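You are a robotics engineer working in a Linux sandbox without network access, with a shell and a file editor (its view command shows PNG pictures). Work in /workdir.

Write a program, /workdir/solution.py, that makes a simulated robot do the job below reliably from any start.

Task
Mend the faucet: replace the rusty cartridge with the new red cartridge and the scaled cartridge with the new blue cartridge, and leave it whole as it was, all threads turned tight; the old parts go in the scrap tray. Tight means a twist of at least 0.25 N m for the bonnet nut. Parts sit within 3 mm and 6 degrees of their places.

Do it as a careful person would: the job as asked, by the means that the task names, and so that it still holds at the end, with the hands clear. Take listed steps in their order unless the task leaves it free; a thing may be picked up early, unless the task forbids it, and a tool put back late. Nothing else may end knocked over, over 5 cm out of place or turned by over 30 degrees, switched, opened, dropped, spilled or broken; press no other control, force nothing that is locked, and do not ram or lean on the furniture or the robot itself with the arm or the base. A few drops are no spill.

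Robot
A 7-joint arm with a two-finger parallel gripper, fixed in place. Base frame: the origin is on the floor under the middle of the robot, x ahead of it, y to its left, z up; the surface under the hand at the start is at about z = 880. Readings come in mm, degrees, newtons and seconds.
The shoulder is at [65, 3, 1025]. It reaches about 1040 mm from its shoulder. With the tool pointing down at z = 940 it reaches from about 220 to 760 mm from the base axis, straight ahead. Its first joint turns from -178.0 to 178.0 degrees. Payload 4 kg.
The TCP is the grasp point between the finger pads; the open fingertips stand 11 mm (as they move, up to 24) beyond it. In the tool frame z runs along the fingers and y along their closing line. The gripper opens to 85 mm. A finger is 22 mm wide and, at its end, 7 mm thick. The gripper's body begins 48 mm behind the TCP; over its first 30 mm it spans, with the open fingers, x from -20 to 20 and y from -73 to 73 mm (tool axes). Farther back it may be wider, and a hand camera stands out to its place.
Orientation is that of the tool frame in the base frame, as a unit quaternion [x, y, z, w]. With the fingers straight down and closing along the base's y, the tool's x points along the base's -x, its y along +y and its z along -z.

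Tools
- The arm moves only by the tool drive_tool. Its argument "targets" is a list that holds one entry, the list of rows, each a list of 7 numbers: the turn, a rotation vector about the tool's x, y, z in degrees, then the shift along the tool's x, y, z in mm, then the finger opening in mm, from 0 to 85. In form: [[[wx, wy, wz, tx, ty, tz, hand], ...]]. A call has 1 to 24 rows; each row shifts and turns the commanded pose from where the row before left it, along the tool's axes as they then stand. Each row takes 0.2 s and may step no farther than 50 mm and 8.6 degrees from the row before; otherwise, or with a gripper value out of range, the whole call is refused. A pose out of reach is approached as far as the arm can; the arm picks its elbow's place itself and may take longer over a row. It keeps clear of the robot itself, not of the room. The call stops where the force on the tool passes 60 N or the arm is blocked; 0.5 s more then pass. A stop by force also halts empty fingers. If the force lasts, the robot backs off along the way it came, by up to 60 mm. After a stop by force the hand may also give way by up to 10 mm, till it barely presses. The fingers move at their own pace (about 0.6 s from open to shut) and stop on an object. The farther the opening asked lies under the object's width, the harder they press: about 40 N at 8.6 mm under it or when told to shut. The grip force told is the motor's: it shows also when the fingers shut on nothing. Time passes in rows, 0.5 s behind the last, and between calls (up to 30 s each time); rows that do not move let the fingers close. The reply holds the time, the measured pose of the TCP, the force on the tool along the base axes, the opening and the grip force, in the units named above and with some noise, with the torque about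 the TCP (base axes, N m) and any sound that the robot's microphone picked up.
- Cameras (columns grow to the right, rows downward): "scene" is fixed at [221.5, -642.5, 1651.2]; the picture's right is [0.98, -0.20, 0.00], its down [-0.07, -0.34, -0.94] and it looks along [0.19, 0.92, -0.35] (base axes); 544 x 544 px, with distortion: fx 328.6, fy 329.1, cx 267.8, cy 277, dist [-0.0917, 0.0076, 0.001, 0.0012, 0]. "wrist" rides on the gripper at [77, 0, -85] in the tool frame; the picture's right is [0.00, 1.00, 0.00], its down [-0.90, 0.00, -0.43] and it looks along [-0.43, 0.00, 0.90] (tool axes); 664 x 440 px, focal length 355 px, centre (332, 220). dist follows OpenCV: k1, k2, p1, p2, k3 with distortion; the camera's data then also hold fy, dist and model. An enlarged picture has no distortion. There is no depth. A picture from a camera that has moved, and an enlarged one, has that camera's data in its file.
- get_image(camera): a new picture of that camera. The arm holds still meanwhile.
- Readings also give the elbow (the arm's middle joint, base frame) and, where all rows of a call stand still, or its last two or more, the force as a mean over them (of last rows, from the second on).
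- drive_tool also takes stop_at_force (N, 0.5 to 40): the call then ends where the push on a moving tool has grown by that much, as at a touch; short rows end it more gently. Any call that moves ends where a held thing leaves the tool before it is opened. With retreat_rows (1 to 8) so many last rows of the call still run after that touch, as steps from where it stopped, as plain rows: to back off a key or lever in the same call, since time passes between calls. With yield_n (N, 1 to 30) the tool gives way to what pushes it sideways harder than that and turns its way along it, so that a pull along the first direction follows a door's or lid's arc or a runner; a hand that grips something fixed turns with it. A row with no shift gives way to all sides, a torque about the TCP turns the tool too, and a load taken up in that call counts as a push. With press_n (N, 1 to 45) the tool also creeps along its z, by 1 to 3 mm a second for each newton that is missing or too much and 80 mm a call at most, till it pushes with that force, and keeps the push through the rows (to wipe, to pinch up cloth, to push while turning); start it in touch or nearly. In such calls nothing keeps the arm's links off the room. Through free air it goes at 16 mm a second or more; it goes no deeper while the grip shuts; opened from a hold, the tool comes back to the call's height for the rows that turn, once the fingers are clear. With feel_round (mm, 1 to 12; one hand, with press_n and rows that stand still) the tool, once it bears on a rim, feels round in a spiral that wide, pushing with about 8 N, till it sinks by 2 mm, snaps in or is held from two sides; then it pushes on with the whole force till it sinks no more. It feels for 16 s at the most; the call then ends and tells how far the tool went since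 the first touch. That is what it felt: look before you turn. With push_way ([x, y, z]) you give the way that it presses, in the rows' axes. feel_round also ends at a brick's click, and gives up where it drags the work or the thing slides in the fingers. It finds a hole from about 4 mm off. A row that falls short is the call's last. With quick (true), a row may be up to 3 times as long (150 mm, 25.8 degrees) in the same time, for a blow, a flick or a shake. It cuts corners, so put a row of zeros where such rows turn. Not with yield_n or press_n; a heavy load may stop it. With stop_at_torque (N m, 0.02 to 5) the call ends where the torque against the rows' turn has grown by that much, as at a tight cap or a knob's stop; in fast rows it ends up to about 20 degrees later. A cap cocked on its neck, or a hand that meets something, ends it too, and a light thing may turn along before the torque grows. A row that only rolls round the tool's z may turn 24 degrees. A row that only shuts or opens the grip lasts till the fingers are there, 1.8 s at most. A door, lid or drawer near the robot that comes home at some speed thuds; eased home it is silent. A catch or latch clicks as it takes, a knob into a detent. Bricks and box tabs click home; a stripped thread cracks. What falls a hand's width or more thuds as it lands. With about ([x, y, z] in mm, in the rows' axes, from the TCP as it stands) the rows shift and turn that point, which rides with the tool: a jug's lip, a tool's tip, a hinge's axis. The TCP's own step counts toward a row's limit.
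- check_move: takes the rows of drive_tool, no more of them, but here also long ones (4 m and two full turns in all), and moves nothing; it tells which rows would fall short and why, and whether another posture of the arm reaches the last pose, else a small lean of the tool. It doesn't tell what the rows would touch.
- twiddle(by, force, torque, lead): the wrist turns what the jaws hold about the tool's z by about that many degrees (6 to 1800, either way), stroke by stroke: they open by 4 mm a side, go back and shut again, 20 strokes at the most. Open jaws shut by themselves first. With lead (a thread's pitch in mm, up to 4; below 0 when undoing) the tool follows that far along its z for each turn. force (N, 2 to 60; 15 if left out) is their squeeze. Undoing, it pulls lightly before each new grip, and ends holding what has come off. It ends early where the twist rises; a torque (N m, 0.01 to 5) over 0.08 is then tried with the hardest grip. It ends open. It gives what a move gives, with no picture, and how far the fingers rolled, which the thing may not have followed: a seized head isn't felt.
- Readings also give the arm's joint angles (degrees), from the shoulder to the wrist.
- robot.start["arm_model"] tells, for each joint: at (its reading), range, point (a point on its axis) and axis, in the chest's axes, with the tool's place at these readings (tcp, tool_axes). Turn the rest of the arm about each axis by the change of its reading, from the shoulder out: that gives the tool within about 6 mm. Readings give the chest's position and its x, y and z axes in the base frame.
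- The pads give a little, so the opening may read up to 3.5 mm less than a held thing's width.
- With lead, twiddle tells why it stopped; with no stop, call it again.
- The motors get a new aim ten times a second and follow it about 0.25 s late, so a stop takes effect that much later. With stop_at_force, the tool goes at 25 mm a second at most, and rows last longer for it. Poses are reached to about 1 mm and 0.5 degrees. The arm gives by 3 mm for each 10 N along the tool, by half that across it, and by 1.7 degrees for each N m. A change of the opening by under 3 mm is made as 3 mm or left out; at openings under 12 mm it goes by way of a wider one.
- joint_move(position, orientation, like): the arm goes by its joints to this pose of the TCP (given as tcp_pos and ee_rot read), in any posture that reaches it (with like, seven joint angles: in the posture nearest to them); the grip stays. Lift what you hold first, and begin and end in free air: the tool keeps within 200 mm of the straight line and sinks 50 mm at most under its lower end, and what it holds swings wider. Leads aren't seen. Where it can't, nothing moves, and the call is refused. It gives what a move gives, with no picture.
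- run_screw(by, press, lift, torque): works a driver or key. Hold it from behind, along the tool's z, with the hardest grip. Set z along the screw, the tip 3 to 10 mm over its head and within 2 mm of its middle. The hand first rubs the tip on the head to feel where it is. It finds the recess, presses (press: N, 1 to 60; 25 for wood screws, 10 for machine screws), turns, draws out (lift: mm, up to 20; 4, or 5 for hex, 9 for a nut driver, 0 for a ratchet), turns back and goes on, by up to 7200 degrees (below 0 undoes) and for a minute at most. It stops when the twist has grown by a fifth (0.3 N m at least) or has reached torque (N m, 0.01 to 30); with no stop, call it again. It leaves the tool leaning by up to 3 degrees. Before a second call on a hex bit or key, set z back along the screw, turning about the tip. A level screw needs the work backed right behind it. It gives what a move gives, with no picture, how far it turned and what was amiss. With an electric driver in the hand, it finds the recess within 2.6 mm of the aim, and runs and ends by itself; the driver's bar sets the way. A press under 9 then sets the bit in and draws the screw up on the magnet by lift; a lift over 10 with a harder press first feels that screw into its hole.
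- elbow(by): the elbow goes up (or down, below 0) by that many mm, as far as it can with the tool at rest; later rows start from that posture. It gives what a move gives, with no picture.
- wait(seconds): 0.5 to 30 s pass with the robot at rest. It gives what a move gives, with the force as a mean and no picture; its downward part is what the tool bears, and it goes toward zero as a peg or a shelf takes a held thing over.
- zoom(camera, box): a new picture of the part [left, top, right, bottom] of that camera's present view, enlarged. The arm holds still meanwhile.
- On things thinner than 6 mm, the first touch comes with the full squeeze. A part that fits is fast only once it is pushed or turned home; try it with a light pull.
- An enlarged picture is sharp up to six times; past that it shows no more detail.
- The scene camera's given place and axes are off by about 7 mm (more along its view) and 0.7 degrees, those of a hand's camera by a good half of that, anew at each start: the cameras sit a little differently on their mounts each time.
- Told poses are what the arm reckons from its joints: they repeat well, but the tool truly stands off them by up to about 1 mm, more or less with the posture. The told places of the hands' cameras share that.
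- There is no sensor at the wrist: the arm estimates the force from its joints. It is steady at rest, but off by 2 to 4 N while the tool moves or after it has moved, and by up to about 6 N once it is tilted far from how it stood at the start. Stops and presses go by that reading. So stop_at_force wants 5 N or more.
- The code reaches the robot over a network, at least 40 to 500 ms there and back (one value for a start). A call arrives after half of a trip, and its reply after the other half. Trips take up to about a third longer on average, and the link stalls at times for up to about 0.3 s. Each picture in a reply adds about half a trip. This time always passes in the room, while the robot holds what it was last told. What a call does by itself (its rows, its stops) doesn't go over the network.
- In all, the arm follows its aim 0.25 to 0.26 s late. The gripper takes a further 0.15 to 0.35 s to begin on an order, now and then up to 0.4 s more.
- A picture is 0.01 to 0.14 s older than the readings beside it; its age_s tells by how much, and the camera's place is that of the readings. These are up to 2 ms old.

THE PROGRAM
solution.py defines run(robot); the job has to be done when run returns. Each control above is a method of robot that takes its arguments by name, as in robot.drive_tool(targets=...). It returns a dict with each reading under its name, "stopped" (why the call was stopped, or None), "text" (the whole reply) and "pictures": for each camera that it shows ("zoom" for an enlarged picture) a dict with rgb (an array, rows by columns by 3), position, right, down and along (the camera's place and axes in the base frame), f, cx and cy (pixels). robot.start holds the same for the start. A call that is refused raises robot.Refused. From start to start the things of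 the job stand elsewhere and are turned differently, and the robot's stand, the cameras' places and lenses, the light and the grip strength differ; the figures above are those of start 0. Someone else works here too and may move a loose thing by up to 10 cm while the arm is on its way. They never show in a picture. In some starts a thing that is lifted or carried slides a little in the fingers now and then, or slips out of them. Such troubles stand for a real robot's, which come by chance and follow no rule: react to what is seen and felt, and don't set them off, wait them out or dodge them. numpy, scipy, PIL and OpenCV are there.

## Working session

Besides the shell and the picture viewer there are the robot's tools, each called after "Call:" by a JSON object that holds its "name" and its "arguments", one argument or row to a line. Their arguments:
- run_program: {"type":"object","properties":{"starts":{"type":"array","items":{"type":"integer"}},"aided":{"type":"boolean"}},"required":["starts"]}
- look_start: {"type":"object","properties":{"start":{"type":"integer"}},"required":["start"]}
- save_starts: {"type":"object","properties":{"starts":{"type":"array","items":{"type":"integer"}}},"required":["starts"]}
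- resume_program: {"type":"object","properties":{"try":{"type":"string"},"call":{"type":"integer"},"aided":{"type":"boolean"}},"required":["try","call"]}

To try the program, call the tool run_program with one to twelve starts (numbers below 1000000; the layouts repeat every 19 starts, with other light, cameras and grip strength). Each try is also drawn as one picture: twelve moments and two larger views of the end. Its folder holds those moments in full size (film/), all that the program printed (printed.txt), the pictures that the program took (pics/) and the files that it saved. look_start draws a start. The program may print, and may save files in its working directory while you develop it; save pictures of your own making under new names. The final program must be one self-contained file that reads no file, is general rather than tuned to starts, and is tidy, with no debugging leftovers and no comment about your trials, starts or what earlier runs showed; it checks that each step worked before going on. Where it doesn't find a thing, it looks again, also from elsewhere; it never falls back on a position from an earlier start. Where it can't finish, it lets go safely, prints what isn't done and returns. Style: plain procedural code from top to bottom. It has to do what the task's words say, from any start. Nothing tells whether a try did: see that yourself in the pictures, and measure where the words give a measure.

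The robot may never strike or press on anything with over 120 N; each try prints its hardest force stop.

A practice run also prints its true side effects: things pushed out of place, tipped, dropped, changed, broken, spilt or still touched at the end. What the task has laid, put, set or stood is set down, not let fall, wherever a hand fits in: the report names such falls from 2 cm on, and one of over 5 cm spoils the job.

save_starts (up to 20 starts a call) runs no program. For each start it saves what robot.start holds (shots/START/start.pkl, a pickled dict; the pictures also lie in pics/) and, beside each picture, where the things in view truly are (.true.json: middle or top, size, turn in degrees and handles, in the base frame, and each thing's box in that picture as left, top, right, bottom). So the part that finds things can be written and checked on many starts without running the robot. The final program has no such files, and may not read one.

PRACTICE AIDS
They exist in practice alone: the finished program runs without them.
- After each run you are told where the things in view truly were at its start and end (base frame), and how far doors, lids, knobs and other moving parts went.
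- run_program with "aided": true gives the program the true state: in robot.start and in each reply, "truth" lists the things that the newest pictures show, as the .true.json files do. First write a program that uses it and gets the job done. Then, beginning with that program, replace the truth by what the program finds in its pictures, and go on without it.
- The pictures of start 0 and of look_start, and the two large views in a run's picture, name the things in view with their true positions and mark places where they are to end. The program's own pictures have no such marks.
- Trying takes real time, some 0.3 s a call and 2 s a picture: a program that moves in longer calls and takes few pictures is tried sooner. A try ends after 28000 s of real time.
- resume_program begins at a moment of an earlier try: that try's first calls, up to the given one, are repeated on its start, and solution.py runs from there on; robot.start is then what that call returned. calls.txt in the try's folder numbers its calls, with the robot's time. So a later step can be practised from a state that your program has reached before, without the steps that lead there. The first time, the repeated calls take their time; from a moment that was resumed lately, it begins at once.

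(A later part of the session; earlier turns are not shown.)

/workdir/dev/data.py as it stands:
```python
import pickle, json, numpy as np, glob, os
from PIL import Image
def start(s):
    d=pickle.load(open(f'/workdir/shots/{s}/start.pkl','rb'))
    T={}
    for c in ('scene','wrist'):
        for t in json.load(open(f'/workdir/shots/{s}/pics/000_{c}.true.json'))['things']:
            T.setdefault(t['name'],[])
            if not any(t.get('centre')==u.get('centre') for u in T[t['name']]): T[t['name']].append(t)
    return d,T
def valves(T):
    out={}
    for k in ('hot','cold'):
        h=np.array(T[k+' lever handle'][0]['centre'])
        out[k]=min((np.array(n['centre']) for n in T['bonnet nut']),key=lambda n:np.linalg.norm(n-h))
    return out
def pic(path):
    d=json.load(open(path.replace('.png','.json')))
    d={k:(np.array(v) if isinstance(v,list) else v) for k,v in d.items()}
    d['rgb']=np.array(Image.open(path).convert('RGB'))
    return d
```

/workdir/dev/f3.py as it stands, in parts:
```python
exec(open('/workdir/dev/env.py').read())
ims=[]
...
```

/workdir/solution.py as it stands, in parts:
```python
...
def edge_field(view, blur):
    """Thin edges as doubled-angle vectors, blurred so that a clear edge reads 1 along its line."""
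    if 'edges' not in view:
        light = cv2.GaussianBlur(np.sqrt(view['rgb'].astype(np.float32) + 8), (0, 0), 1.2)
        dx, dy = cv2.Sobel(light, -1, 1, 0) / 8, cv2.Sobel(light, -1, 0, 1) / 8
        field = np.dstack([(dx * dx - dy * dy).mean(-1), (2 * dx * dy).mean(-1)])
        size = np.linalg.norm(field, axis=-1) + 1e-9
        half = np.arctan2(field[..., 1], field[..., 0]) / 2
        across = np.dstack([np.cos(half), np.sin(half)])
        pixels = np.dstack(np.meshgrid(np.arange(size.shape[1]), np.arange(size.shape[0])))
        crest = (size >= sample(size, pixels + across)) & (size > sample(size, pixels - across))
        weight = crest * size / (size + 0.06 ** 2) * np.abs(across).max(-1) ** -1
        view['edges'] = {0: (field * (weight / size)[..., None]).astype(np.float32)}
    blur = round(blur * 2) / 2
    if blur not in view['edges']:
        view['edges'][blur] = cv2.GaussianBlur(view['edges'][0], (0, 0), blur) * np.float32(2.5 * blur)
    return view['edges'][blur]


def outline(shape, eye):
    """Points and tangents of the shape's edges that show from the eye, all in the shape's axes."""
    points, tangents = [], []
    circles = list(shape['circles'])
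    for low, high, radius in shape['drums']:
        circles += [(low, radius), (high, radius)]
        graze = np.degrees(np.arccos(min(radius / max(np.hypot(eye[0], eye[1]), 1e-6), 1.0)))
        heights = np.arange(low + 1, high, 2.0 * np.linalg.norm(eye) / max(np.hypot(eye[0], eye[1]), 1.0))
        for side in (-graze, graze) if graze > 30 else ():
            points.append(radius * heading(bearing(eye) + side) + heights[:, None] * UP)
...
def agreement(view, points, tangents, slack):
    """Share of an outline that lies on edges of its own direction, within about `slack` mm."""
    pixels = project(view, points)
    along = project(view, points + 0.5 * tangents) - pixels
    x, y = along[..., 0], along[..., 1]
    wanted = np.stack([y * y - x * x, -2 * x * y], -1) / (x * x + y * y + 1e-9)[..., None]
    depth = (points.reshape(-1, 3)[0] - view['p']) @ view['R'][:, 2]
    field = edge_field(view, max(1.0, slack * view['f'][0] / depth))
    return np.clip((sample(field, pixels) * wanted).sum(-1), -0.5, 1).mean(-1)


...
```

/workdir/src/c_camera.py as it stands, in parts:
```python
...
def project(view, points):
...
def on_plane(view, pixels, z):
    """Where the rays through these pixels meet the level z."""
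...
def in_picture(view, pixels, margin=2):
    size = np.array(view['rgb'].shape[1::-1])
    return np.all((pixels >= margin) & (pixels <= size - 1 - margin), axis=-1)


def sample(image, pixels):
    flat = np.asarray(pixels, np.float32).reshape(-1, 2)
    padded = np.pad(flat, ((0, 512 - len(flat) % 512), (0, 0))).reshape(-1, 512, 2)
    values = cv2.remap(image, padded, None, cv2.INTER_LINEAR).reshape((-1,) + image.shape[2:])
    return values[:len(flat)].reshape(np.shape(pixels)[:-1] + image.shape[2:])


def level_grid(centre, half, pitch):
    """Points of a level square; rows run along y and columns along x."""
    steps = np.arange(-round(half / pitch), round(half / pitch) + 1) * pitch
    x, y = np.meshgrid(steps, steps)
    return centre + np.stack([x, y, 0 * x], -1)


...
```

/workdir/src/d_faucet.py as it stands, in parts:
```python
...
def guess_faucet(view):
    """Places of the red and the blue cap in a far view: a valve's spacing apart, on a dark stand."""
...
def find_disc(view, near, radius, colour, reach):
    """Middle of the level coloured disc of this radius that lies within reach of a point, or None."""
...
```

View /workdir/v/z.png

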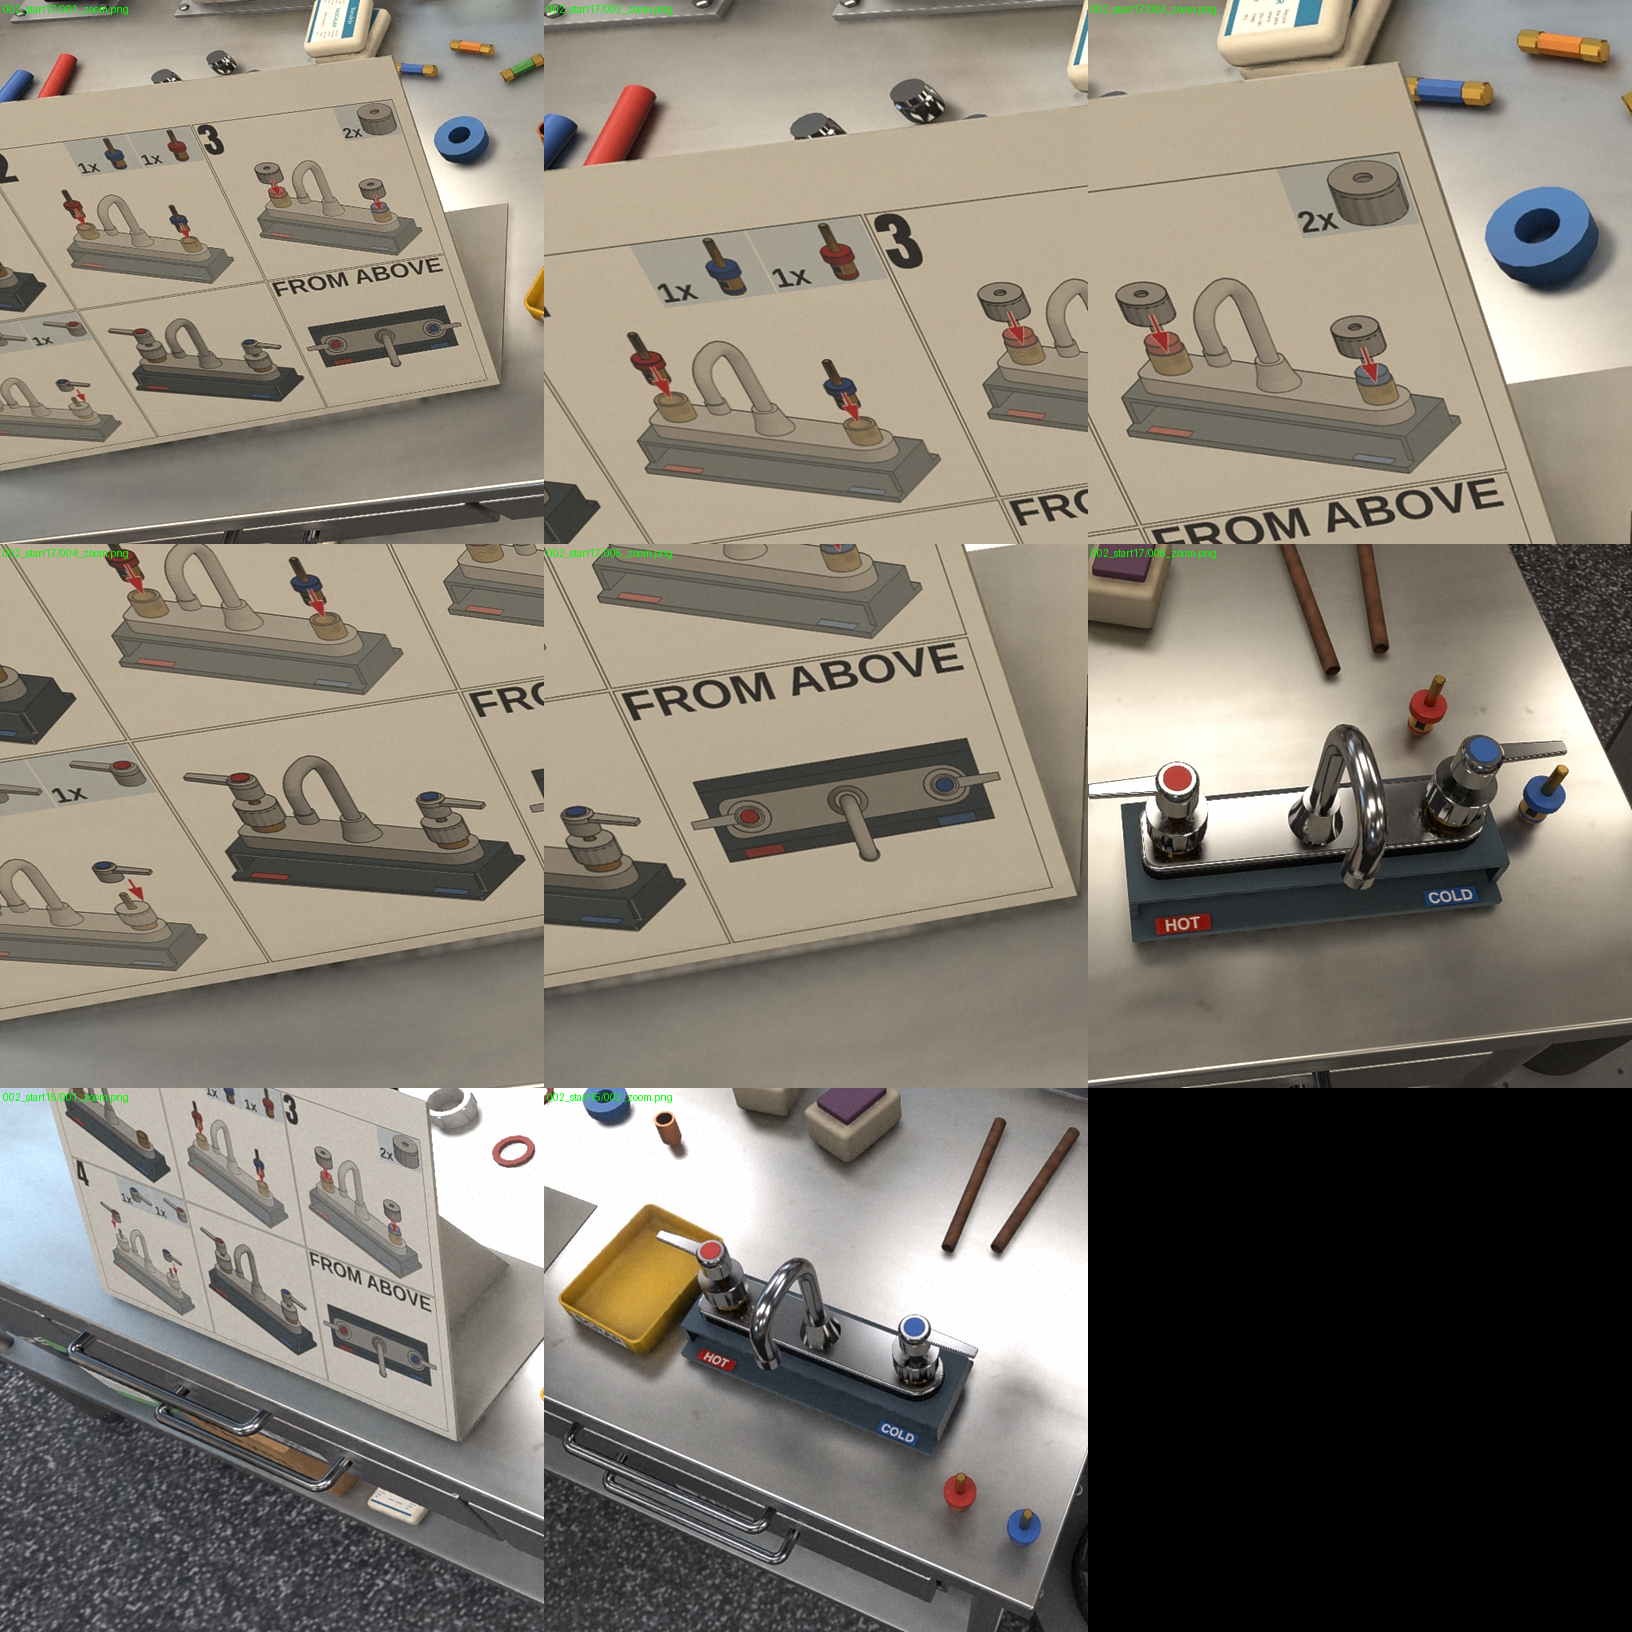

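```bash
cd /workdir; mkdir -p old; cp -r src old/src1
cat > src/a_head.py <<'E'
"""Mend the faucet: swap both cartridges, tighten the nuts, put the handles back.

Lengths are in mm and angles in degrees, in the robot's base frame. A hand's yaw is the
direction of the tool's x axis, which is the side that carries the camera. A part has a foot
(the middle of its underside) and axes: z runs up through it, x along its lever or its ports.
"""
import cv2
import numpy as np
from scipy.optimize import least_squares, minimize
from scipy.spatial.transform import Rotation

UP = np.array([0.0, 0.0, 1.0])

# The arm.
SHOULDER = np.array([60.0, 0.0, 1025.0])
ARM_REACH = 722.0           # shoulder to wrist centre, short of the stretched arm
NEAREST = 175.0             # from the first joint's axis to the TCP
HAND_LENGTH = 310.0         # wrist centre to TCP
ROLL_RANGE = 155.0          # of the last joint, with a reserve
TIP = 24.0                  # shut fingertips beyond the TCP

# The faucet. Heights count from the bench.
VALVE_SPACING = 203.2
CAP_HEIGHT = 143.5
CAP_RADIUS = 9.5
THREAD_PITCH = 1.5
THREAD_LENGTH = 4.5
TIGHT_TORQUE = 0.5
TRAY_HALF = (55.0, 75.0)
TRAY_FLOOR = 4.0
TRAY_HEIGHT = 30.0

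# Kinds of part: a stack of drums (from, to, radius) with further circles (height, radius) on it,
# the foot's height on the valve, and the TCP's height and the opening when it is gripped.
SEAT = {'drums': [(0, 25.3, 16.5)], 'circles': [(26, 12.65), (24.3, 11.4)], 'top': 26, 'seated': 64}
CARTRIDGE = {'drums': [(1, 25.6, 11), (25.6, 34.2, 15), (35, 68, 4.75)], 'circles': [(69.2, 3.5), (7.5, 11.25)],
             'top': 69, 'seated': 64, 'grip': 61.5, 'width': 9.6, 'open': 30}
NUT = {'drums': [(0.8, 25.3, 21.35)], 'circles': [(25.5, 5.5)],
       'top': 26, 'seated': 77, 'grip': 24.5, 'width': 42.8, 'open': 58}
HANDLE = {'drums': [(0, 24, 14.2)], 'circles': [(28.3, CAP_RADIUS)],
          'lever': np.array([(15, 6.5, 22), (58.3, 4.6, 22), (58.3, -4.6, 22), (15, -6.5, 22)]),
          'top': 28.5, 'seated': 115, 'grip': 26, 'width': 28.3, 'open': 46}

S = {}                      # latest readings and all that has been found so far


class Trouble(Exception):
    """A step that went wrong."""


# ---------------------------------------------------------------- geometry

def wrap(angle, period=360.0):
    return (angle + period / 2) % period - period / 2


def heading(angle):
    angle = np.radians(angle)
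    return np.stack([np.cos(angle), np.sin(angle), 0 * angle], -1)


def bearing(vector):
    return np.degrees(np.arctan2(vector[1], vector[0]))


def azimuth(point):
    return bearing(point - SHOULDER)


def at_height(point, z):
    return np.array([point[0], point[1], z], float)


def apart(a, b):
    """Distance as seen from above."""
    return float(np.hypot(a[0] - b[0], a[1] - b[1]))


def unit(vector):
    return vector / max(np.linalg.norm(vector), 1e-9)


def turn(rotvec):
    return Rotation.from_rotvec(rotvec, degrees=True).as_matrix()


def angle_between(axes, other):
    return np.degrees(Rotation.from_matrix(axes.T @ other).magnitude())


def swing(a, b):
    """Rotation vector of the shortest turn from direction a to direction b."""
    axis = np.cross(a, b)
    return unit(axis) * np.degrees(np.arctan2(np.linalg.norm(axis), a @ b))


def hand_axes(yaw, lean=(0.0, 0.0, 0.0)):
    """Tool axes for fingers down at this yaw, then leant by a rotation vector."""
    return turn(lean) @ np.column_stack([heading(yaw), heading(yaw - 90), -UP])


def yaw_and_lean(axes):
    lean = swing(-UP, axes[:, 2])
    return bearing(turn(-lean) @ axes[:, 0]), lean


def fingertip(width):
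    """How far the fingertips stand beyond the TCP at this opening."""
    return TIP - 13 * (max(width, 0) / 85) ** 2.4


def ceiling(point, axes):
    """Highest TCP over this point that the arm reaches with these tool axes."""
    wrist = point - HAND_LENGTH * axes[:, 2]
    room = ARM_REACH ** 2 - apart(wrist, SHOULDER) ** 2
    return SHOULDER[2] + np.sign(room) * np.sqrt(abs(room)) + HAND_LENGTH * axes[2, 2]


def last_joint(point, axes):
    """About where the last joint stands for this pose."""
    return wrap(yaw_and_lean(axes)[0] - azimuth(point))


def reachable(point, axes):
    near = min(apart(point, SHOULDER), apart(point - HAND_LENGTH * axes[:, 2], SHOULDER))
    return point[2] <= ceiling(point, axes) and near >= NEAREST and abs(last_joint(point, axes)) <= ROLL_RANGE


E
cat > src/b_motion.py <<'E'
# ---------------------------------------------------------------- motion

def note(reply):
    S['p'] = np.array(reply['tcp_pos'], float)
    S['R'] = Rotation.from_quat(reply['ee_rot']).as_matrix()
    S['force'] = np.array(reply['force'], float)
    S['width'] = reply['grip_width']
    S['joints'] = np.array(reply['joint angles'], float)
    return reply


def drive(rows, **options):
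    """Send rows of turn and shift with the present grip, until they end or are stopped."""
    rows = [[float(x) for x in row] + [float(S['grip'])] for row in rows]
    for first in range(0, len(rows), 24):
        reply = note(S['robot'].drive_tool(targets=[rows[first:first + 24]], **options))
        if S['held'] and S['width'] < S['held']['shape']['width'] - 5:
            part, S['held'] = S['held'], None
            part.update(place='lost', foot=S['p'])
            raise Trouble(f"the {part['name']} slipped out of the fingers")
        if reply['stopped']:
            break
    return reply


def rest(rows=2):
    return drive([[0] * 6] * rows)


def poses_between(p0, R0, p1, R1, step=40.0):
    """Poses along a straight line; the hand rolls the way that keeps the last joint in range."""
    (yaw0, lean0), (yaw1, lean1) = yaw_and_lean(R0), yaw_and_lean(R1)
    roll = last_joint(p1, R1) - last_joint(p0, R0) + wrap(azimuth(p1) - azimuth(p0))
    if abs(wrap(roll)) < 10:
        roll = wrap(roll)
    count = int(max(1, np.ceil(np.linalg.norm(p1 - p0) / step),
                    np.ceil((abs(roll) + np.linalg.norm(lean1 - lean0)) / 8.2)))
    return [(p0 + (p1 - p0) * k, hand_axes(yaw0 + roll * k, lean0 + (lean1 - lean0) * k))
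            for k in np.arange(1, count + 1) / count]


def follow(poses, **options):
    """Drive through these poses, with further ones put in where a step is too long."""
    rows, p, R = [], S['p'], S['R']
    for goal in poses:
        for q, Q in poses_between(p, R, *goal, step=45.0):
            rows.append([*Rotation.from_matrix(R.T @ Q).as_rotvec(degrees=True), *(R.T @ (q - p))])
            p, R = q, Q
    return drive(rows, **options)


def move(p, R=None, step=30.0, **options):
    R = S['R'] if R is None else R
    return follow(poses_between(S['p'], S['R'], np.array(p, float), R, step), **options)


def settle(p, R):
    """Take out what error is left from a pose."""
    for _ in range(3):
        if np.linalg.norm(S['p'] - p) < 0.35 and angle_between(S['R'], R) < 0.3:
            break
        move(p, R)


def feel_to(p, R=None, force=7):
    """Move slowly till something is in the way. Tells whether the point was reached."""
    for _ in range(4):
        before = S['force']
        way = unit(p - S['p'])
        if not move(p, R, step=4, stop_at_force=force)['stopped']:
            return True
        rest()
        if (before - S['force']) @ way > force / 2:
            break
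    return False


def roll(angle, rate, lead=0.0, **options):
    """Roll the hand, anticlockwise as seen from above, rising by `lead` a turn. Tells how far, and if it stopped."""
    count = int(np.ceil(abs(angle) / rate))
    before = yaw_and_lean(S['R'])[0]
    reply = drive([[0, 0, -angle / count, 0, 0, -lead * angle / count / 360]] * count, **options)
    return abs(angle / 2 + wrap(yaw_and_lean(S['R'])[0] - before - angle / 2)), bool(reply['stopped'])


def set_grip(opening):
    """Open or shut, wait till the fingers stand, and tell their opening."""
    S['grip'] = opening
    rest(1)
    for _ in range(5):
        before = S['width']
        rest(2)
        if abs(S['width'] - before) < 0.6:
            break
    return S['width']


def swing_to(p, R):
    """Go there by the joints, into the plain posture with the elbow on top."""
    like = [azimuth(p), 10, 0, 75, 0, 95, last_joint(p, R)]
    note(S['robot'].joint_move(position=[float(x) for x in p], like=[float(x) for x in like],
                               orientation=[float(x) for x in Rotation.from_matrix(R).as_quat()]))


E
cat > src/c_clear.py <<'E'
# ---------------------------------------------------------------- keeping clear

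def faucet_line():
    return bearing(S['valves']['hot']['seat']['foot'] - S['valves']['cold']['seat']['foot'])


def on_faucet(along, front, height=0.0):
    """A point counted from the middle between the valves: towards the hot one, to the front and up."""
    middle = sum(valve['seat']['foot'] for valve in S['valves'].values()) / 2
    line = faucet_line()
    return at_height(middle, S['bench'] + height) + along * heading(line) + front * heading(line + 90)


def block(a, b, radius, top, bottom=0.0):
    """An obstacle: seen from above, all that lies within the radius of the line from a to b."""
    return [a[0], a[1], b[0], b[1], radius, bottom, top]


def rods(shape):
    """The shape as round rods: both ends, in its own axes, and the radius."""
    found = [(low * UP, high * UP, radius) for low, high, radius in shape['drums'][:-1]]
    low, _, radius = shape['drums'][-1]
    found.append((low * UP, shape['top'] * UP, radius))
    if 'lever' in shape:
        found.append((np.array([15, 0, 19]), np.array([53, 0, 19]), 6.0))
    return found


def obstacles(without=()):
    """The faucet, the tray and the parts as blocks, and a wall where the working space ends."""
    bench = S['bench']
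    blocks = [block(on_faucet(-128, front), on_faucet(128, front), 16, bench + 66) for front in (-30, 0, 30)]
    blocks.append(block(on_faucet(655, -500), on_faucet(655, 500), 300, bench + 330))
    blocks.append(block(on_faucet(0, 0), on_faucet(0, 0), 18, bench + 95))
    arch = [on_faucet(0, 42 - 42 * np.cos(angle), 161 + 42 * np.sin(angle)) for angle in np.linspace(0, np.pi, 7)]
    spout = [on_faucet(0, 0, 95)] + arch + [on_faucet(0, 84, 148)]
    blocks += [block(a, b, 9, max(a[2], b[2]) + 8, min(a[2], b[2]) - 8) for a, b in zip(spout, spout[1:])]
    if S['tray']:
        corners = [in_tray(x * TRAY_HALF[0], y * TRAY_HALF[1]) for x, y in ((1, 1), (1, -1), (-1, -1), (-1, 1))]
        blocks += [block(corners[k - 1], corners[k], 3, bench + TRAY_HEIGHT) for k in range(4)]
    for part in S['parts']:
        if part['place'] not in ('hand', 'lost') and not any(part is other for other in without):
            for start, end, radius in rods(part['shape']):
                a, b = part['foot'] + part['axes'] @ start, part['foot'] + part['axes'] @ end
                bulge = radius * np.hypot(*unit(b - a)[:2])
                blocks.append(block(a, b, radius, max(a[2], b[2]) + bulge, min(a[2], b[2]) - bulge))
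    return np.array(blocks, np.float32)


def distance_to(blocks, points):
    """How far the nearest of these points is from the nearest block."""
    x, y, z = np.reshape(points, (-1, 3, 1)).astype(np.float32).transpose(1, 0, 2)
    ax, ay, bx, by, radius, bottom, top = blocks.T
    dx, dy = bx - ax, by - ay
    share = np.clip(((x - ax) * dx + (y - ay) * dy) / (dx * dx + dy * dy + 1e-6), 0, 1)
    beside = np.hypot(x - ax - share * dx, y - ay - share * dy) - radius
    over = np.maximum(bottom - z, z - top)
    return float(np.where((beside > 0) & (over > 0), np.hypot(beside, over), np.maximum(beside, over)).min())


def box_points(*ranges):
    """Points on the surface of a box, given by its ranges in x, y and z."""
    steps = [np.linspace(low, high, int(np.ceil(abs(high - low) / 15)) + 1) for low, high in ranges]
    points = np.stack(np.meshgrid(*steps), -1).reshape(-1, 3)
    return points[(points[..., None] == np.array(ranges)).any((1, 2))]


def hand_points(width):
    """Fingers, body, camera and wrist as points in the tool's axes."""
    tip, inner, outer = fingertip(width), width / 2, 62 + 0.14 * width
    finger = np.vstack([box_points((-11, 11), (inner, inner + 13), (tip - 38, tip)),
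                        box_points((-19, 19), (inner + 2, inner + 36), (tip - 60, tip - 38))])
    wrist = 40 * heading(np.arange(0, 360, 24.0)) - np.arange(100, 220, 16)[:, None, None] * UP
    return np.vstack([finger, finger * [1, -1, 1], wrist.reshape(-1, 3),
                      box_points((-20, 20), (-outer, outer), (-100, tip - 60)),
                      box_points((-55, -40), (-15, 15), (-125, -85)),
                      box_points((45, 99), (-15, 15), (-128, -85)),
                      box_points((38, 82), (-52, 52), (-163, -148))])


def part_points(shape, foot, axes):
    """Points round a part that stands at this pose."""
    points = []
    for start, end, radius in rods(shape):
        ring = radius * heading(np.arange(0, 360, 30.0)) @ turn(swing(UP, unit(end - start))).T
        points += [middle + ring for middle in np.linspace(start, end, 4)]
    return foot + np.vstack(points) @ axes.T


def room(blocks, points, poses):
    """The least distance from the blocks of points that ride with the hand through these poses."""
    return min(distance_to(blocks, p + points @ R.T) for p, R in poses)


def route(p, R, floor, bulge, step):
    """Poses to rise by, to cross by no lower than `floor` and bowed aside by `bulge`, and to come down by."""
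    line = [(S['p'], S['R'])] + poses_between(S['p'], S['R'], p, R, step)
    aside = heading(90 + (bearing(p - S['p']) if apart(p, S['p']) > 20 else faucet_line()))
    across = []
    for (q, Q), share in zip(line, np.linspace(0, 1, len(line))):
        q = q + bulge * np.sin(np.pi * share) * aside
        across.append((at_height(q, min(max(q[2], floor), ceiling(q, Q))), Q))
    return poses_between(S['p'], S['R'], *across[0], step), across[1:], poses_between(*across[-1], p, R, step)


def travel(p, R):
    """Go to a pose by the lowest way that is clear, with whatever the hand holds."""
    points = hand_points(S['width'] if S['held'] else max(S['width'], S['grip']))
    if S['held']:
        points = np.vstack([points, part_points(S['held']['shape'], *S['held']['hold'])])
    blocks = obstacles()
    wanted = min(15, room(blocks, points, [(S['p'], S['R']), (p, R)]) - 1)
    floor = S['bench'] + 80 - min((points @ R[2]).min(), (points @ S['R'][2]).min())
    if apart(p, S['p']) < 5 and angle_between(R, S['R']) < 15:
        floor = S['bench']
    ways = [(rise, bulge) for rise in range(0, 211, 30) for bulge in (0, -60, 60, -120, 120)]
    best = (-np.inf, None)
    for rise, bulge in sorted(ways, key=lambda way: 1.5 * way[0] + abs(way[1])):
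        poses = sum(route(p, R, floor + rise, bulge, 14), [])
        if all(apart(q, SHOULDER) > NEAREST - 15 and q[2] > min(p[2], S['p'][2], floor) - 1 for q, _ in poses):
            best = max(best, (room(blocks, points, poses), (floor + rise, bulge)), key=lambda way: way[0])
            if best[0] >= wanted:
                break
    if best[0] < min(wanted, 4):
        raise Trouble('there is no clear way for the hand')
    for leg in route(p, R, *best[1], 30):
        if np.linalg.norm(leg[-1][0] - S['p']) > 1 or angle_between(leg[-1][1], S['R']) > 0.5:
            follow(leg)
            if np.linalg.norm(leg[-1][0] - S['p']) > 6:
                raise Trouble('the hand was held up on its way')


E
cat > src/d_camera.py <<'E'
# ---------------------------------------------------------------- cameras

def view_of(picture, on_hand=True):
    view = {'rgb': picture['rgb'], 'dist': picture.get('dist'),
            'f': np.array([picture['f'], picture.get('fy', picture['f'])]),
            'c': np.array([picture['cx'], picture['cy']]) - 0.5,
            'told_p': np.array(picture['position'], float),
            'told_R': np.column_stack([picture['right'], picture['down'], picture['along']])}
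    if on_hand:
        view['hand'] = (S['p'], S['R'], S['width'])
    return mounted(view, S['mount'] if on_hand else np.zeros(6))


def mounted(view, mount):
    """The view with its told pose corrected by a turn and a shift in the camera's axes."""
    return dict(view, R=view['told_R'] @ turn(mount[:3]), p=view['told_p'] + view['told_R'] @ mount[3:])


def look(camera='wrist'):
    return view_of(S['robot'].get_image(camera=camera)['pictures'][camera], camera == 'wrist')


def view_at(p, R):
    """The wrist camera's geometry with the hand at this pose."""
    first = S['first_view']
    p0, R0, _ = first['hand']
    return mounted(dict(first, told_p=p + R @ R0.T @ (first['told_p'] - p0), told_R=R @ R0.T @ first['told_R']),
                   S['mount'])


def look_closely(point, half):
    """An enlarged wrist picture of all within `half` mm of a point."""
    view = view_at(S['p'], S['R'])
    size = np.array(view['rgb'].shape[1::-1])
    depth = max((point - view['p']) @ view['R'][:, 2], 1.0)
    span = size * np.clip(2 * half * view['f'][0] / depth / size[1], 1 / 6, 1)
    corner = np.clip(project(view, point) - span / 2, 0, size - span)
    box = [int(x) for x in (*corner, *(corner + span))]
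    return view_of(S['robot'].zoom(camera='wrist', box=box)['pictures']['zoom'])


def view_from(point, slant, distance, yaws=(), without=()):
    """Take the camera to a clear sight of the point, `slant` off the fingers' way and near one of the yaws."""
    eye = view_at(np.zeros(3), np.eye(3))['p']
    options = []
    for lean in (0, 15):
        for farther in (0, 40, 80):
            for yaw in range(0, 360, 15):
                R = hand_axes(yaw, -lean * heading(azimuth(point) + 90))
                back = R @ [np.sin(np.radians(slant)), 0, -np.cos(np.radians(slant))]
                p = point + (distance + farther) * back - R @ eye
                if reachable(p, R):
                    effort = np.linalg.norm(p - S['p']) + abs(last_joint(p, R) - last_joint(S['p'], S['R']))
                    off = min((abs(wrap(yaw - wanted)) for wanted in yaws), default=0)
                    options.append((4 * lean + farther + 0.2 * effort + 3 * off, p, R, back))
    options.sort(key=lambda option: option[0])
    blocks, others, points = obstacles(), obstacles(without), hand_points(max(S['width'], S['grip']))
    for margin in (15, 5, -100):
        for _, p, R, back in options:
            sight_line = point + np.arange(10, distance, 8)[:, None] * back
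            if distance_to(others, sight_line) > margin and room(blocks, points, [(p, R)]) > 12:
                return travel(p, R)
    raise Trouble('there is no place to look from')


E
sed -n '/^def project/,$p' src/c_camera.py >> src/d_camera.py; rm src/c_camera.py; git mv 2>/dev/null; mv src/d_faucet.py src/f_faucet.py; ls src
```

```text
a_head.py
b_motion.py
c_clear.py
d_camera.py
e_fit.py
f_faucet.py
```

```bash
cd /workdir; cat > src/e_fit.py <<'E'
# ---------------------------------------------------------------- fitting outlines

def edge_field(view, blur):
    """Thin edges as doubled-angle vectors, blurred so that a clear edge reads 1 along its line."""
    if 'edges' not in view:
        light = cv2.GaussianBlur(np.sqrt(view['rgb'].astype(np.float32) + 8), (0, 0), 1.2)
        dx, dy = cv2.Sobel(light, -1, 1, 0) / 8, cv2.Sobel(light, -1, 0, 1) / 8
        field = np.dstack([(dx * dx - dy * dy).mean(-1), (2 * dx * dy).mean(-1)])
        size = np.linalg.norm(field, axis=-1) + 1e-9
        half = np.arctan2(field[..., 1], field[..., 0]) / 2
        across = np.dstack([np.cos(half), np.sin(half)])
        pixels = np.dstack(np.meshgrid(np.arange(size.shape[1]), np.arange(size.shape[0])))
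        crest = (size >= sample(size, pixels + across)) & (size > sample(size, pixels - across))
        weight = crest * size / (size + 0.06 ** 2) * np.abs(across).max(-1) ** -1
        view['edges'] = {0: (field * (weight / size)[..., None]).astype(np.float32)}
    blur = round(blur * 2) / 2
    if blur not in view['edges']:
        view['edges'][blur] = cv2.GaussianBlur(view['edges'][0], (0, 0), blur) * np.float32(2.5 * blur)
    return view['edges'][blur]


def lever_edges(shape):
    """Points and tangents along the rim of the shape's lever, if it has one."""
    points, tangents = [np.zeros((0, 3))], [np.zeros((0, 3))]
    corners = shape.get('lever', ())
    for start, end in zip(corners, corners[1:]):
        points.append(np.linspace(start, end, int(np.linalg.norm(end - start) / 1.5) + 2))
        tangents.append(np.tile(unit(end - start), (len(points[-1]), 1)))
    return np.vstack(points), np.vstack(tangents)


def outline(shape, eye):
    """Points and tangents of the shape's edges that show from the eye, all in the shape's axes."""
    points, tangents = ([edges] for edges in lever_edges(shape))
    circles = list(shape['circles'])
    off_axis = max(np.hypot(eye[0], eye[1]), 1.0)
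    for low, high, radius in shape['drums']:
        circles += [(low, radius), (high, radius)]
        graze = np.degrees(np.arccos(min(radius / off_axis, 1.0)))
        heights = np.arange(low + 1, high, 2.0 * np.linalg.norm(eye) / off_axis)
        for side in (-graze, graze) if graze > 30 else ():
            points.append(radius * heading(bearing(eye) + side) + heights[:, None] * UP)
            tangents.append(np.tile(UP, (len(heights), 1)))
    for height, radius in circles:
        ring = heading(np.linspace(0, 360, int(radius * 2.5) + 12, endpoint=False))
        if shape is HANDLE and height == shape['drums'][-1][1]:         # its shoulder is rounded
            ring = ring[ring @ unit(eye * [1, 1, 0]) < 0.25 + (eye[2] > 0.97 * np.linalg.norm(eye))]
        points.append(radius * ring + height * UP)
        tangents.append(np.cross(UP, ring))
    points, tangents = np.vstack(points), np.vstack(tangents)
    sight = (eye - points) / np.linalg.norm(eye - points, axis=1, keepdims=True)
    rays = points[:, None] + np.arange(0.8, 75, 1.2)[:, None] * sight[:, None]
    out = np.hypot(rays[..., 0], rays[..., 1])
    shows = np.ones(len(points), bool)
    for low, high, radius in shape['drums']:
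        shows &= ~((out < radius - 0.25) & (rays[..., 2] > low + 0.1) & (rays[..., 2] < high - 0.1)).any(1)
    return points[shows], tangents[shows]


def in_sight(view, points):
    """Which points lie in the picture and not behind the hand's own fingers."""
    p, R, width = view['hand']
    eye, local = (view['p'] - p) @ R, (points - p) @ R
    rays = local[:, None] + np.linspace(0, 0.9, 60)[:, None] * (eye - local)[:, None]
    x, y, z = np.abs(rays[..., 0]), np.abs(rays[..., 1]) - width / 2, rays[..., 2] - fingertip(width)
    pad = (x < 12) & (y > -0.5) & (y < 15) & (z < 1)
    link = (x < 20) & (y > 2) & (y < 45) & (z < -36)
    return in_picture(view, project(view, points), 4) & ~(pad | link).any(1)


def seen_outline(view, shape, foot, axes):
    """The outline in the base frame, as far as it is in sight."""
    points, tangents = outline(shape, (view['p'] - foot) @ axes)
    points, tangents = foot + points @ axes.T, tangents @ axes.T
    shows = in_sight(view, points)
    return points[shows], tangents[shows]


def agreement(view, points, tangents, slack):
    """Share of an outline that lies on edges of its own direction, within about `slack` mm."""
    pixels = project(view, points)
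    along = project(view, points + 0.5 * tangents) - pixels
    x, y = along[..., 0], along[..., 1]
    wanted = np.stack([y * y - x * x, -2 * x * y], -1) / (x * x + y * y + 1e-9)[..., None]
    depth = (points.reshape(-1, 3).mean(0) - view['p']) @ view['R'][:, 2]
    field = edge_field(view, np.clip(slack * view['f'][0] / max(depth, 50), 1, 12))
    return np.clip((sample(field, pixels) * wanted).sum(-1), -0.5, 1).mean(-1)


def fit_shift(view, shape, foot, axes, reach, plane=np.eye(3)):
    """Slide the shape, in the plane of two axes, to where it roughly fits best: share, foot and axes."""
    points, tangents = seen_outline(view, shape, foot, axes)
    if len(points) < 30:
        return 0.0, foot, axes
    pitch = max(0.75, reach / 16)
    shifts = level_grid(np.zeros(3), reach, pitch).reshape(-1, 3) @ plane.T
    shares = agreement(view, points + shifts[:, None], tangents, 0.7 * pitch)
    return float(shares.max()), foot + shifts[shares.argmax()], axes


def fit_finely(view, shape, foot, axes, shifts, turns=()):
    """Refine a pose along some directions and about some axes: share, foot and axes."""
    share, count = 0.0, len(shifts)
    shifts, turns = np.reshape(shifts, (-1, 3)), np.reshape(turns, (-1, 3))
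    for slack in (0.6, 0.3):
        points, tangents = seen_outline(view, shape, foot, axes)
        if len(points) < 30:
            return 0.0, foot, axes
        middle = points.mean(0)

        def misfit(x):
            Q = turn(2 * x[count:] @ turns)
            return -agreement(view, middle + x[:count] @ shifts + (points - middle) @ Q.T, tangents @ Q.T, slack)

        simplex = slack * np.eye(count + len(turns) + 1, count + len(turns), -1)
        best = minimize(misfit, simplex[0], method='Nelder-Mead',
                        options={'initial_simplex': simplex, 'xatol': 0.03, 'fatol': 1e-3})
        Q = turn(2 * best.x[count:] @ turns)
        share, foot, axes = -best.fun, middle + best.x[:count] @ shifts + Q @ (foot - middle), Q @ axes
    return share, foot, axes


def fit_lever(view, foot, axes, reach):
    """The handle's axes, spun by up to `reach` to where its lever shows."""
    points, tangents = lever_edges(HANDLE)
    spun = np.array([axes @ turn(angle * UP) for angle in np.arange(-reach, reach + 0.5, 1.0)]).transpose(0, 2, 1)
    return spun[agreement(view, foot + points @ spun, tangents @ spun, 0.6).argmax()].T


def fit_standing(view, shape, foot, axes, reach):
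    """Fit a part that stands upright within reach of where it is thought to be: share, foot and axes."""
    level = np.eye(3)[:2]
    if shape is HANDLE:
        hub = {key: shape[key] for key in ('drums', 'circles')}
        foot = fit_shift(view, hub, foot, axes, reach)[1]
        return fit_finely(view, shape, foot, fit_lever(view, foot, axes, 180), level, [UP])
    return fit_finely(view, shape, *fit_shift(view, shape, foot, axes, reach)[1:], level)


E
cat > src/f_faucet.py <<'E'
# ---------------------------------------------------------------- finding the faucet

E
sed -n '/^def guess_faucet/,$p' old/src1/d_faucet.py >> src/f_faucet.py
cat >> src/f_faucet.py <<'E'
def new_part(name, shape, foot, axes, place, colour=None):
    part = {'name': name, 'shape': shape, 'foot': foot, 'axes': axes, 'place': place, 'colour': colour}
    S['parts'].append(part)
    return part


def build_faucet(hot, cold):
    """Set up the valves and their parts under these two caps."""
    S['parts'], S['valves'] = [], {}
    for side, colour, worn, cap, other in (('hot', 'red', 'rusty', hot, cold), ('cold', 'blue', 'scaled', cold, hot)):
        valve = S['valves'][side] = {'side': side, 'colour': colour}
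        for key, name, shape in (('seat', f'{side} valve', SEAT), ('old', f'{worn} cartridge', CARTRIDGE),
                                 ('nut', f'{side} bonnet nut', NUT), ('handle', f'{side} handle', HANDLE)):
            foot = at_height(cap, S['bench'] + shape['seated'])
            valve[key] = new_part(name, shape, foot, turn(bearing(cap - other) * UP), side, colour)
        valve['new'] = new_part(f'{colour} cartridge', CARTRIDGE, None, np.eye(3), 'lost', colour)


def cap_of(side):
    return at_height(S['valves'][side]['seat']['foot'], S['bench'] + CAP_HEIGHT)


def hover_over(hot, cold, yaw):
    """Go to a high place from which the wrist camera overlooks both valves."""
    p, R = cold + 0.3 * (hot - cold), hand_axes(yaw)
    swing_to(at_height(p, min(S['bench'] + 320, ceiling(p, R))), R)


def find_faucet():
    """Find both caps from afar, and make sure of them from above."""
    move(at_height(S['p'], max(S['p'][2], min(S['bench'] + 320, ceiling(S['p'], S['R'])))))
    for aside in (None, -35, 35, 0):
        if aside is not None:
            swing_to(at_height(SHOULDER + 300 * heading(aside), S['bench'] + 400), hand_axes(aside))
        for hot, cold in (guess_faucet(look('scene')) + guess_faucet(look()))[:3]:
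            try:
                hover_over(hot, cold, bearing(hot - cold) - 90)
            except S['robot'].Refused:
                continue
            view = look()
            hot, cold = find_disc(view, hot, CAP_RADIUS, 'red', 60), find_disc(view, cold, CAP_RADIUS, 'blue', 60)
            if hot is not None and cold is not None and abs(apart(hot, cold) - VALVE_SPACING) < 20:
                return build_faucet(hot, cold)
    raise Trouble('the faucet is not to be seen')


def sight_caps():
    """Pictures of the caps from many sides: which cap, the view, and its pixel."""
    line, near = faucet_line(), azimuth(cap_of('cold'))
    stops = [(S['p'], line + roll) for roll in (-90, 0, 90)]
    stops += [(cap_of('cold') + 105 * UP, near + roll) for roll in (120, 0, -120)]
    stops += [(cap_of('cold') + 32 * UP, near + roll) for roll in (-120, 0, 120)]
    stops += [(cap_of('hot') + 32 * UP, azimuth(cap_of('hot')) + roll) for roll in (120, 0, -120)]
    sightings = []
    for p, yaw in stops:
        travel(p, hand_axes(yaw))
        view = look()
        for index, side in enumerate(S['valves']):
            cap = find_disc(view, cap_of(side), CAP_RADIUS, S['valves'][side]['colour'], 25)
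            if cap is not None:
                sightings.append((index, view, project(view, cap)))
    return sightings


def fit_mount(sightings):
    """Work out how the wrist camera truly sits, so that all sightings meet. Tells how well they do."""
    z = S['bench'] + CAP_HEIGHT

    def misses(x):
        found = []
        for index, view, pixel in sightings:
            cap = at_height(x[6 + 2 * index:], z)
            miss = on_plane(mounted(view, x[:6]), pixel, z) - cap
            found.extend(miss[:2] / (0.1 + np.linalg.norm(view['p'] - cap) / 800))
        return np.concatenate([found, x[:3] / 0.6, x[3:6] / 4])

    best = least_squares(misses, [*S['mount'], *cap_of('hot')[:2], *cap_of('cold')[:2]], loss='soft_l1')
    S['mount'] = best.x[:6]
    build_faucet(best.x[6:8] @ np.eye(2, 3), best.x[8:] @ np.eye(2, 3))
    return np.quantile(np.abs(best.fun), 0.85)


def measure_faucet():
    """Find the valves to a fraction of a millimetre, their height by touch."""
    for _ in range(3):
        find_faucet()
        sightings = sight_caps()
        if len(sightings) < 10 or fit_mount(sightings) > 4:
            continue
        cap = cap_of('hot')
        move(cap + 40 * UP)
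        set_grip(0)
        missed = feel_to(cap + 12 * UP, force=6)
        touch = S['p'][2] - TIP
        move(cap + 40 * UP)
        set_grip(85)
        if not missed:
            S['bench'] = touch - CAP_HEIGHT
            fit_mount(sightings)
            return
    raise Trouble('the valves cannot be measured')


E
cat > dev/env.py <<'E'
import sys,glob,pickle,json; sys.path.insert(0,'/workdir/dev')
from PIL import Image
import data
exec(''.join(open(f).read() for f in sorted(glob.glob('/workdir/src/[a-y]_*.py'))))
np.set_printoptions(precision=2,suppress=True,linewidth=200)
M0=np.array([-0.22+0.08,-0.17-0.08,-0.69,0.48,-0.83,-0.58])
S.update(mount=M0,bench=880.0,held=None,tray=None,grip=85,width=85,p=np.zeros(3),R=np.eye(3))
def hand_of(v,width):
    Rc=np.array([[0,-0.9032,-0.4292],[1,0,0],[0,-0.4292,0.9032]])
    R=v['told_R']@Rc.T
    return (v['told_p']-R@np.array([77,0,-85.]),R,width)
def load(path,mount=None,width=85):
    if mount is not None: S['mount']=mount
    v=view_of(data.pic('/workdir/runs/'+path+'.png' if not path.endswith('png') else path),'scene' not in path)
    if 'hand' in v: v['hand']=hand_of(v,width)
    return v
def sheet(ims,cols,out='/workdir/v/z.png',maxw=2000):
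    h=max(i.shape[0] for i in ims); w=max(i.shape[1] for i in ims)
    W=np.zeros((h*((len(ims)+cols-1)//cols),w*cols,3),np.uint8)
    for k,i in enumerate(ims): W[h*(k//cols):h*(k//cols)+i.shape[0],w*(k%cols):w*(k%cols)+i.shape[1]]=i if i.ndim==3 else i[...,None]
    if W.shape[1]>maxw: W=cv2.resize(W,(maxw,W.shape[0]*maxw//W.shape[1]),interpolation=cv2.INTER_AREA)
    Image.fromarray(W).save(out)
def draw(v,shape,foot,axes,im=None,col=(0,255,0),k=1):
    im=cv2.resize(v['rgb'],None,fx=k,fy=k,interpolation=cv2.INTER_CUBIC) if im is None else im
    pts,_=seen_outline(v,shape,foot,axes)
    for u in project(v,pts): cv2.circle(im,(int((u[0]+.5)*k*16-8),int((u[1]+.5)*k*16-8)),20,col,-1,cv2.LINE_AA,4)
    return im
def label(im,t): cv2.putText(im,t,(3,16),0,0.55,(0,0,0),3); cv2.putText(im,t,(3,16),0,0.55,(0,255,255),1); return im
import os
if os.path.exists('/workdir/v/z.png'): os.remove('/workdir/v/z.png')
E
cat > dev/f4.py <<'E'
exec(open('/workdir/dev/env.py').read())
def bare_room(view, grid, pitch=2.0):
    light = cv2.GaussianBlur(np.sqrt(view['rgb'].astype(np.float32) + 8), (0, 0), 1.2)
    slope = np.hypot(cv2.Sobel(light, -1, 1, 0), cv2.Sobel(light, -1, 0, 1)).max(-1) / 8
    pixels = project(view, grid)
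    rough = cv2.dilate(slope, np.ones((3, 3)))
    bare = in_picture(view, pixels) & (sample(rough, pixels) < 0.2) & (sample(light, pixels).max(-1) > 7.5)
    return pitch * cv2.distanceTransform(bare.astype(np.uint8), cv2.DIST_L2, 5), slope
ims=[]
for f in ('017_start1/pics/008_wrist','017_start17/pics/009_wrist','017_start26/pics/008_wrist','017_start18/pics/009_wrist','017_start2/pics/008_wrist','016_start0/pics/008_wrist'):
    if not os.path.exists('/workdir/runs/'+f+'.png'): f=f.replace('008','009')
    v=load(f,np.zeros(6)); c=on_plane(v,np.array([332,200.]),880)
    G=level_grid(c,280,2.0); r,sl=bare_room(v,G)
    im=sample(v['rgb'],project(v,G)).copy(); im[r==0]=im[r==0]//2+np.array([100,0,100],np.uint8); im[r>48]=im[r>48]//2+np.array([0,100,0],np.uint8)
    ims+=[cv2.resize(im,(440,440)),np.clip(sl*600,0,255).astype(np.uint8)[:,112:552]]
sheet(ims,4)
E
python3 dev/f4.py
```

```text
(no output)
```

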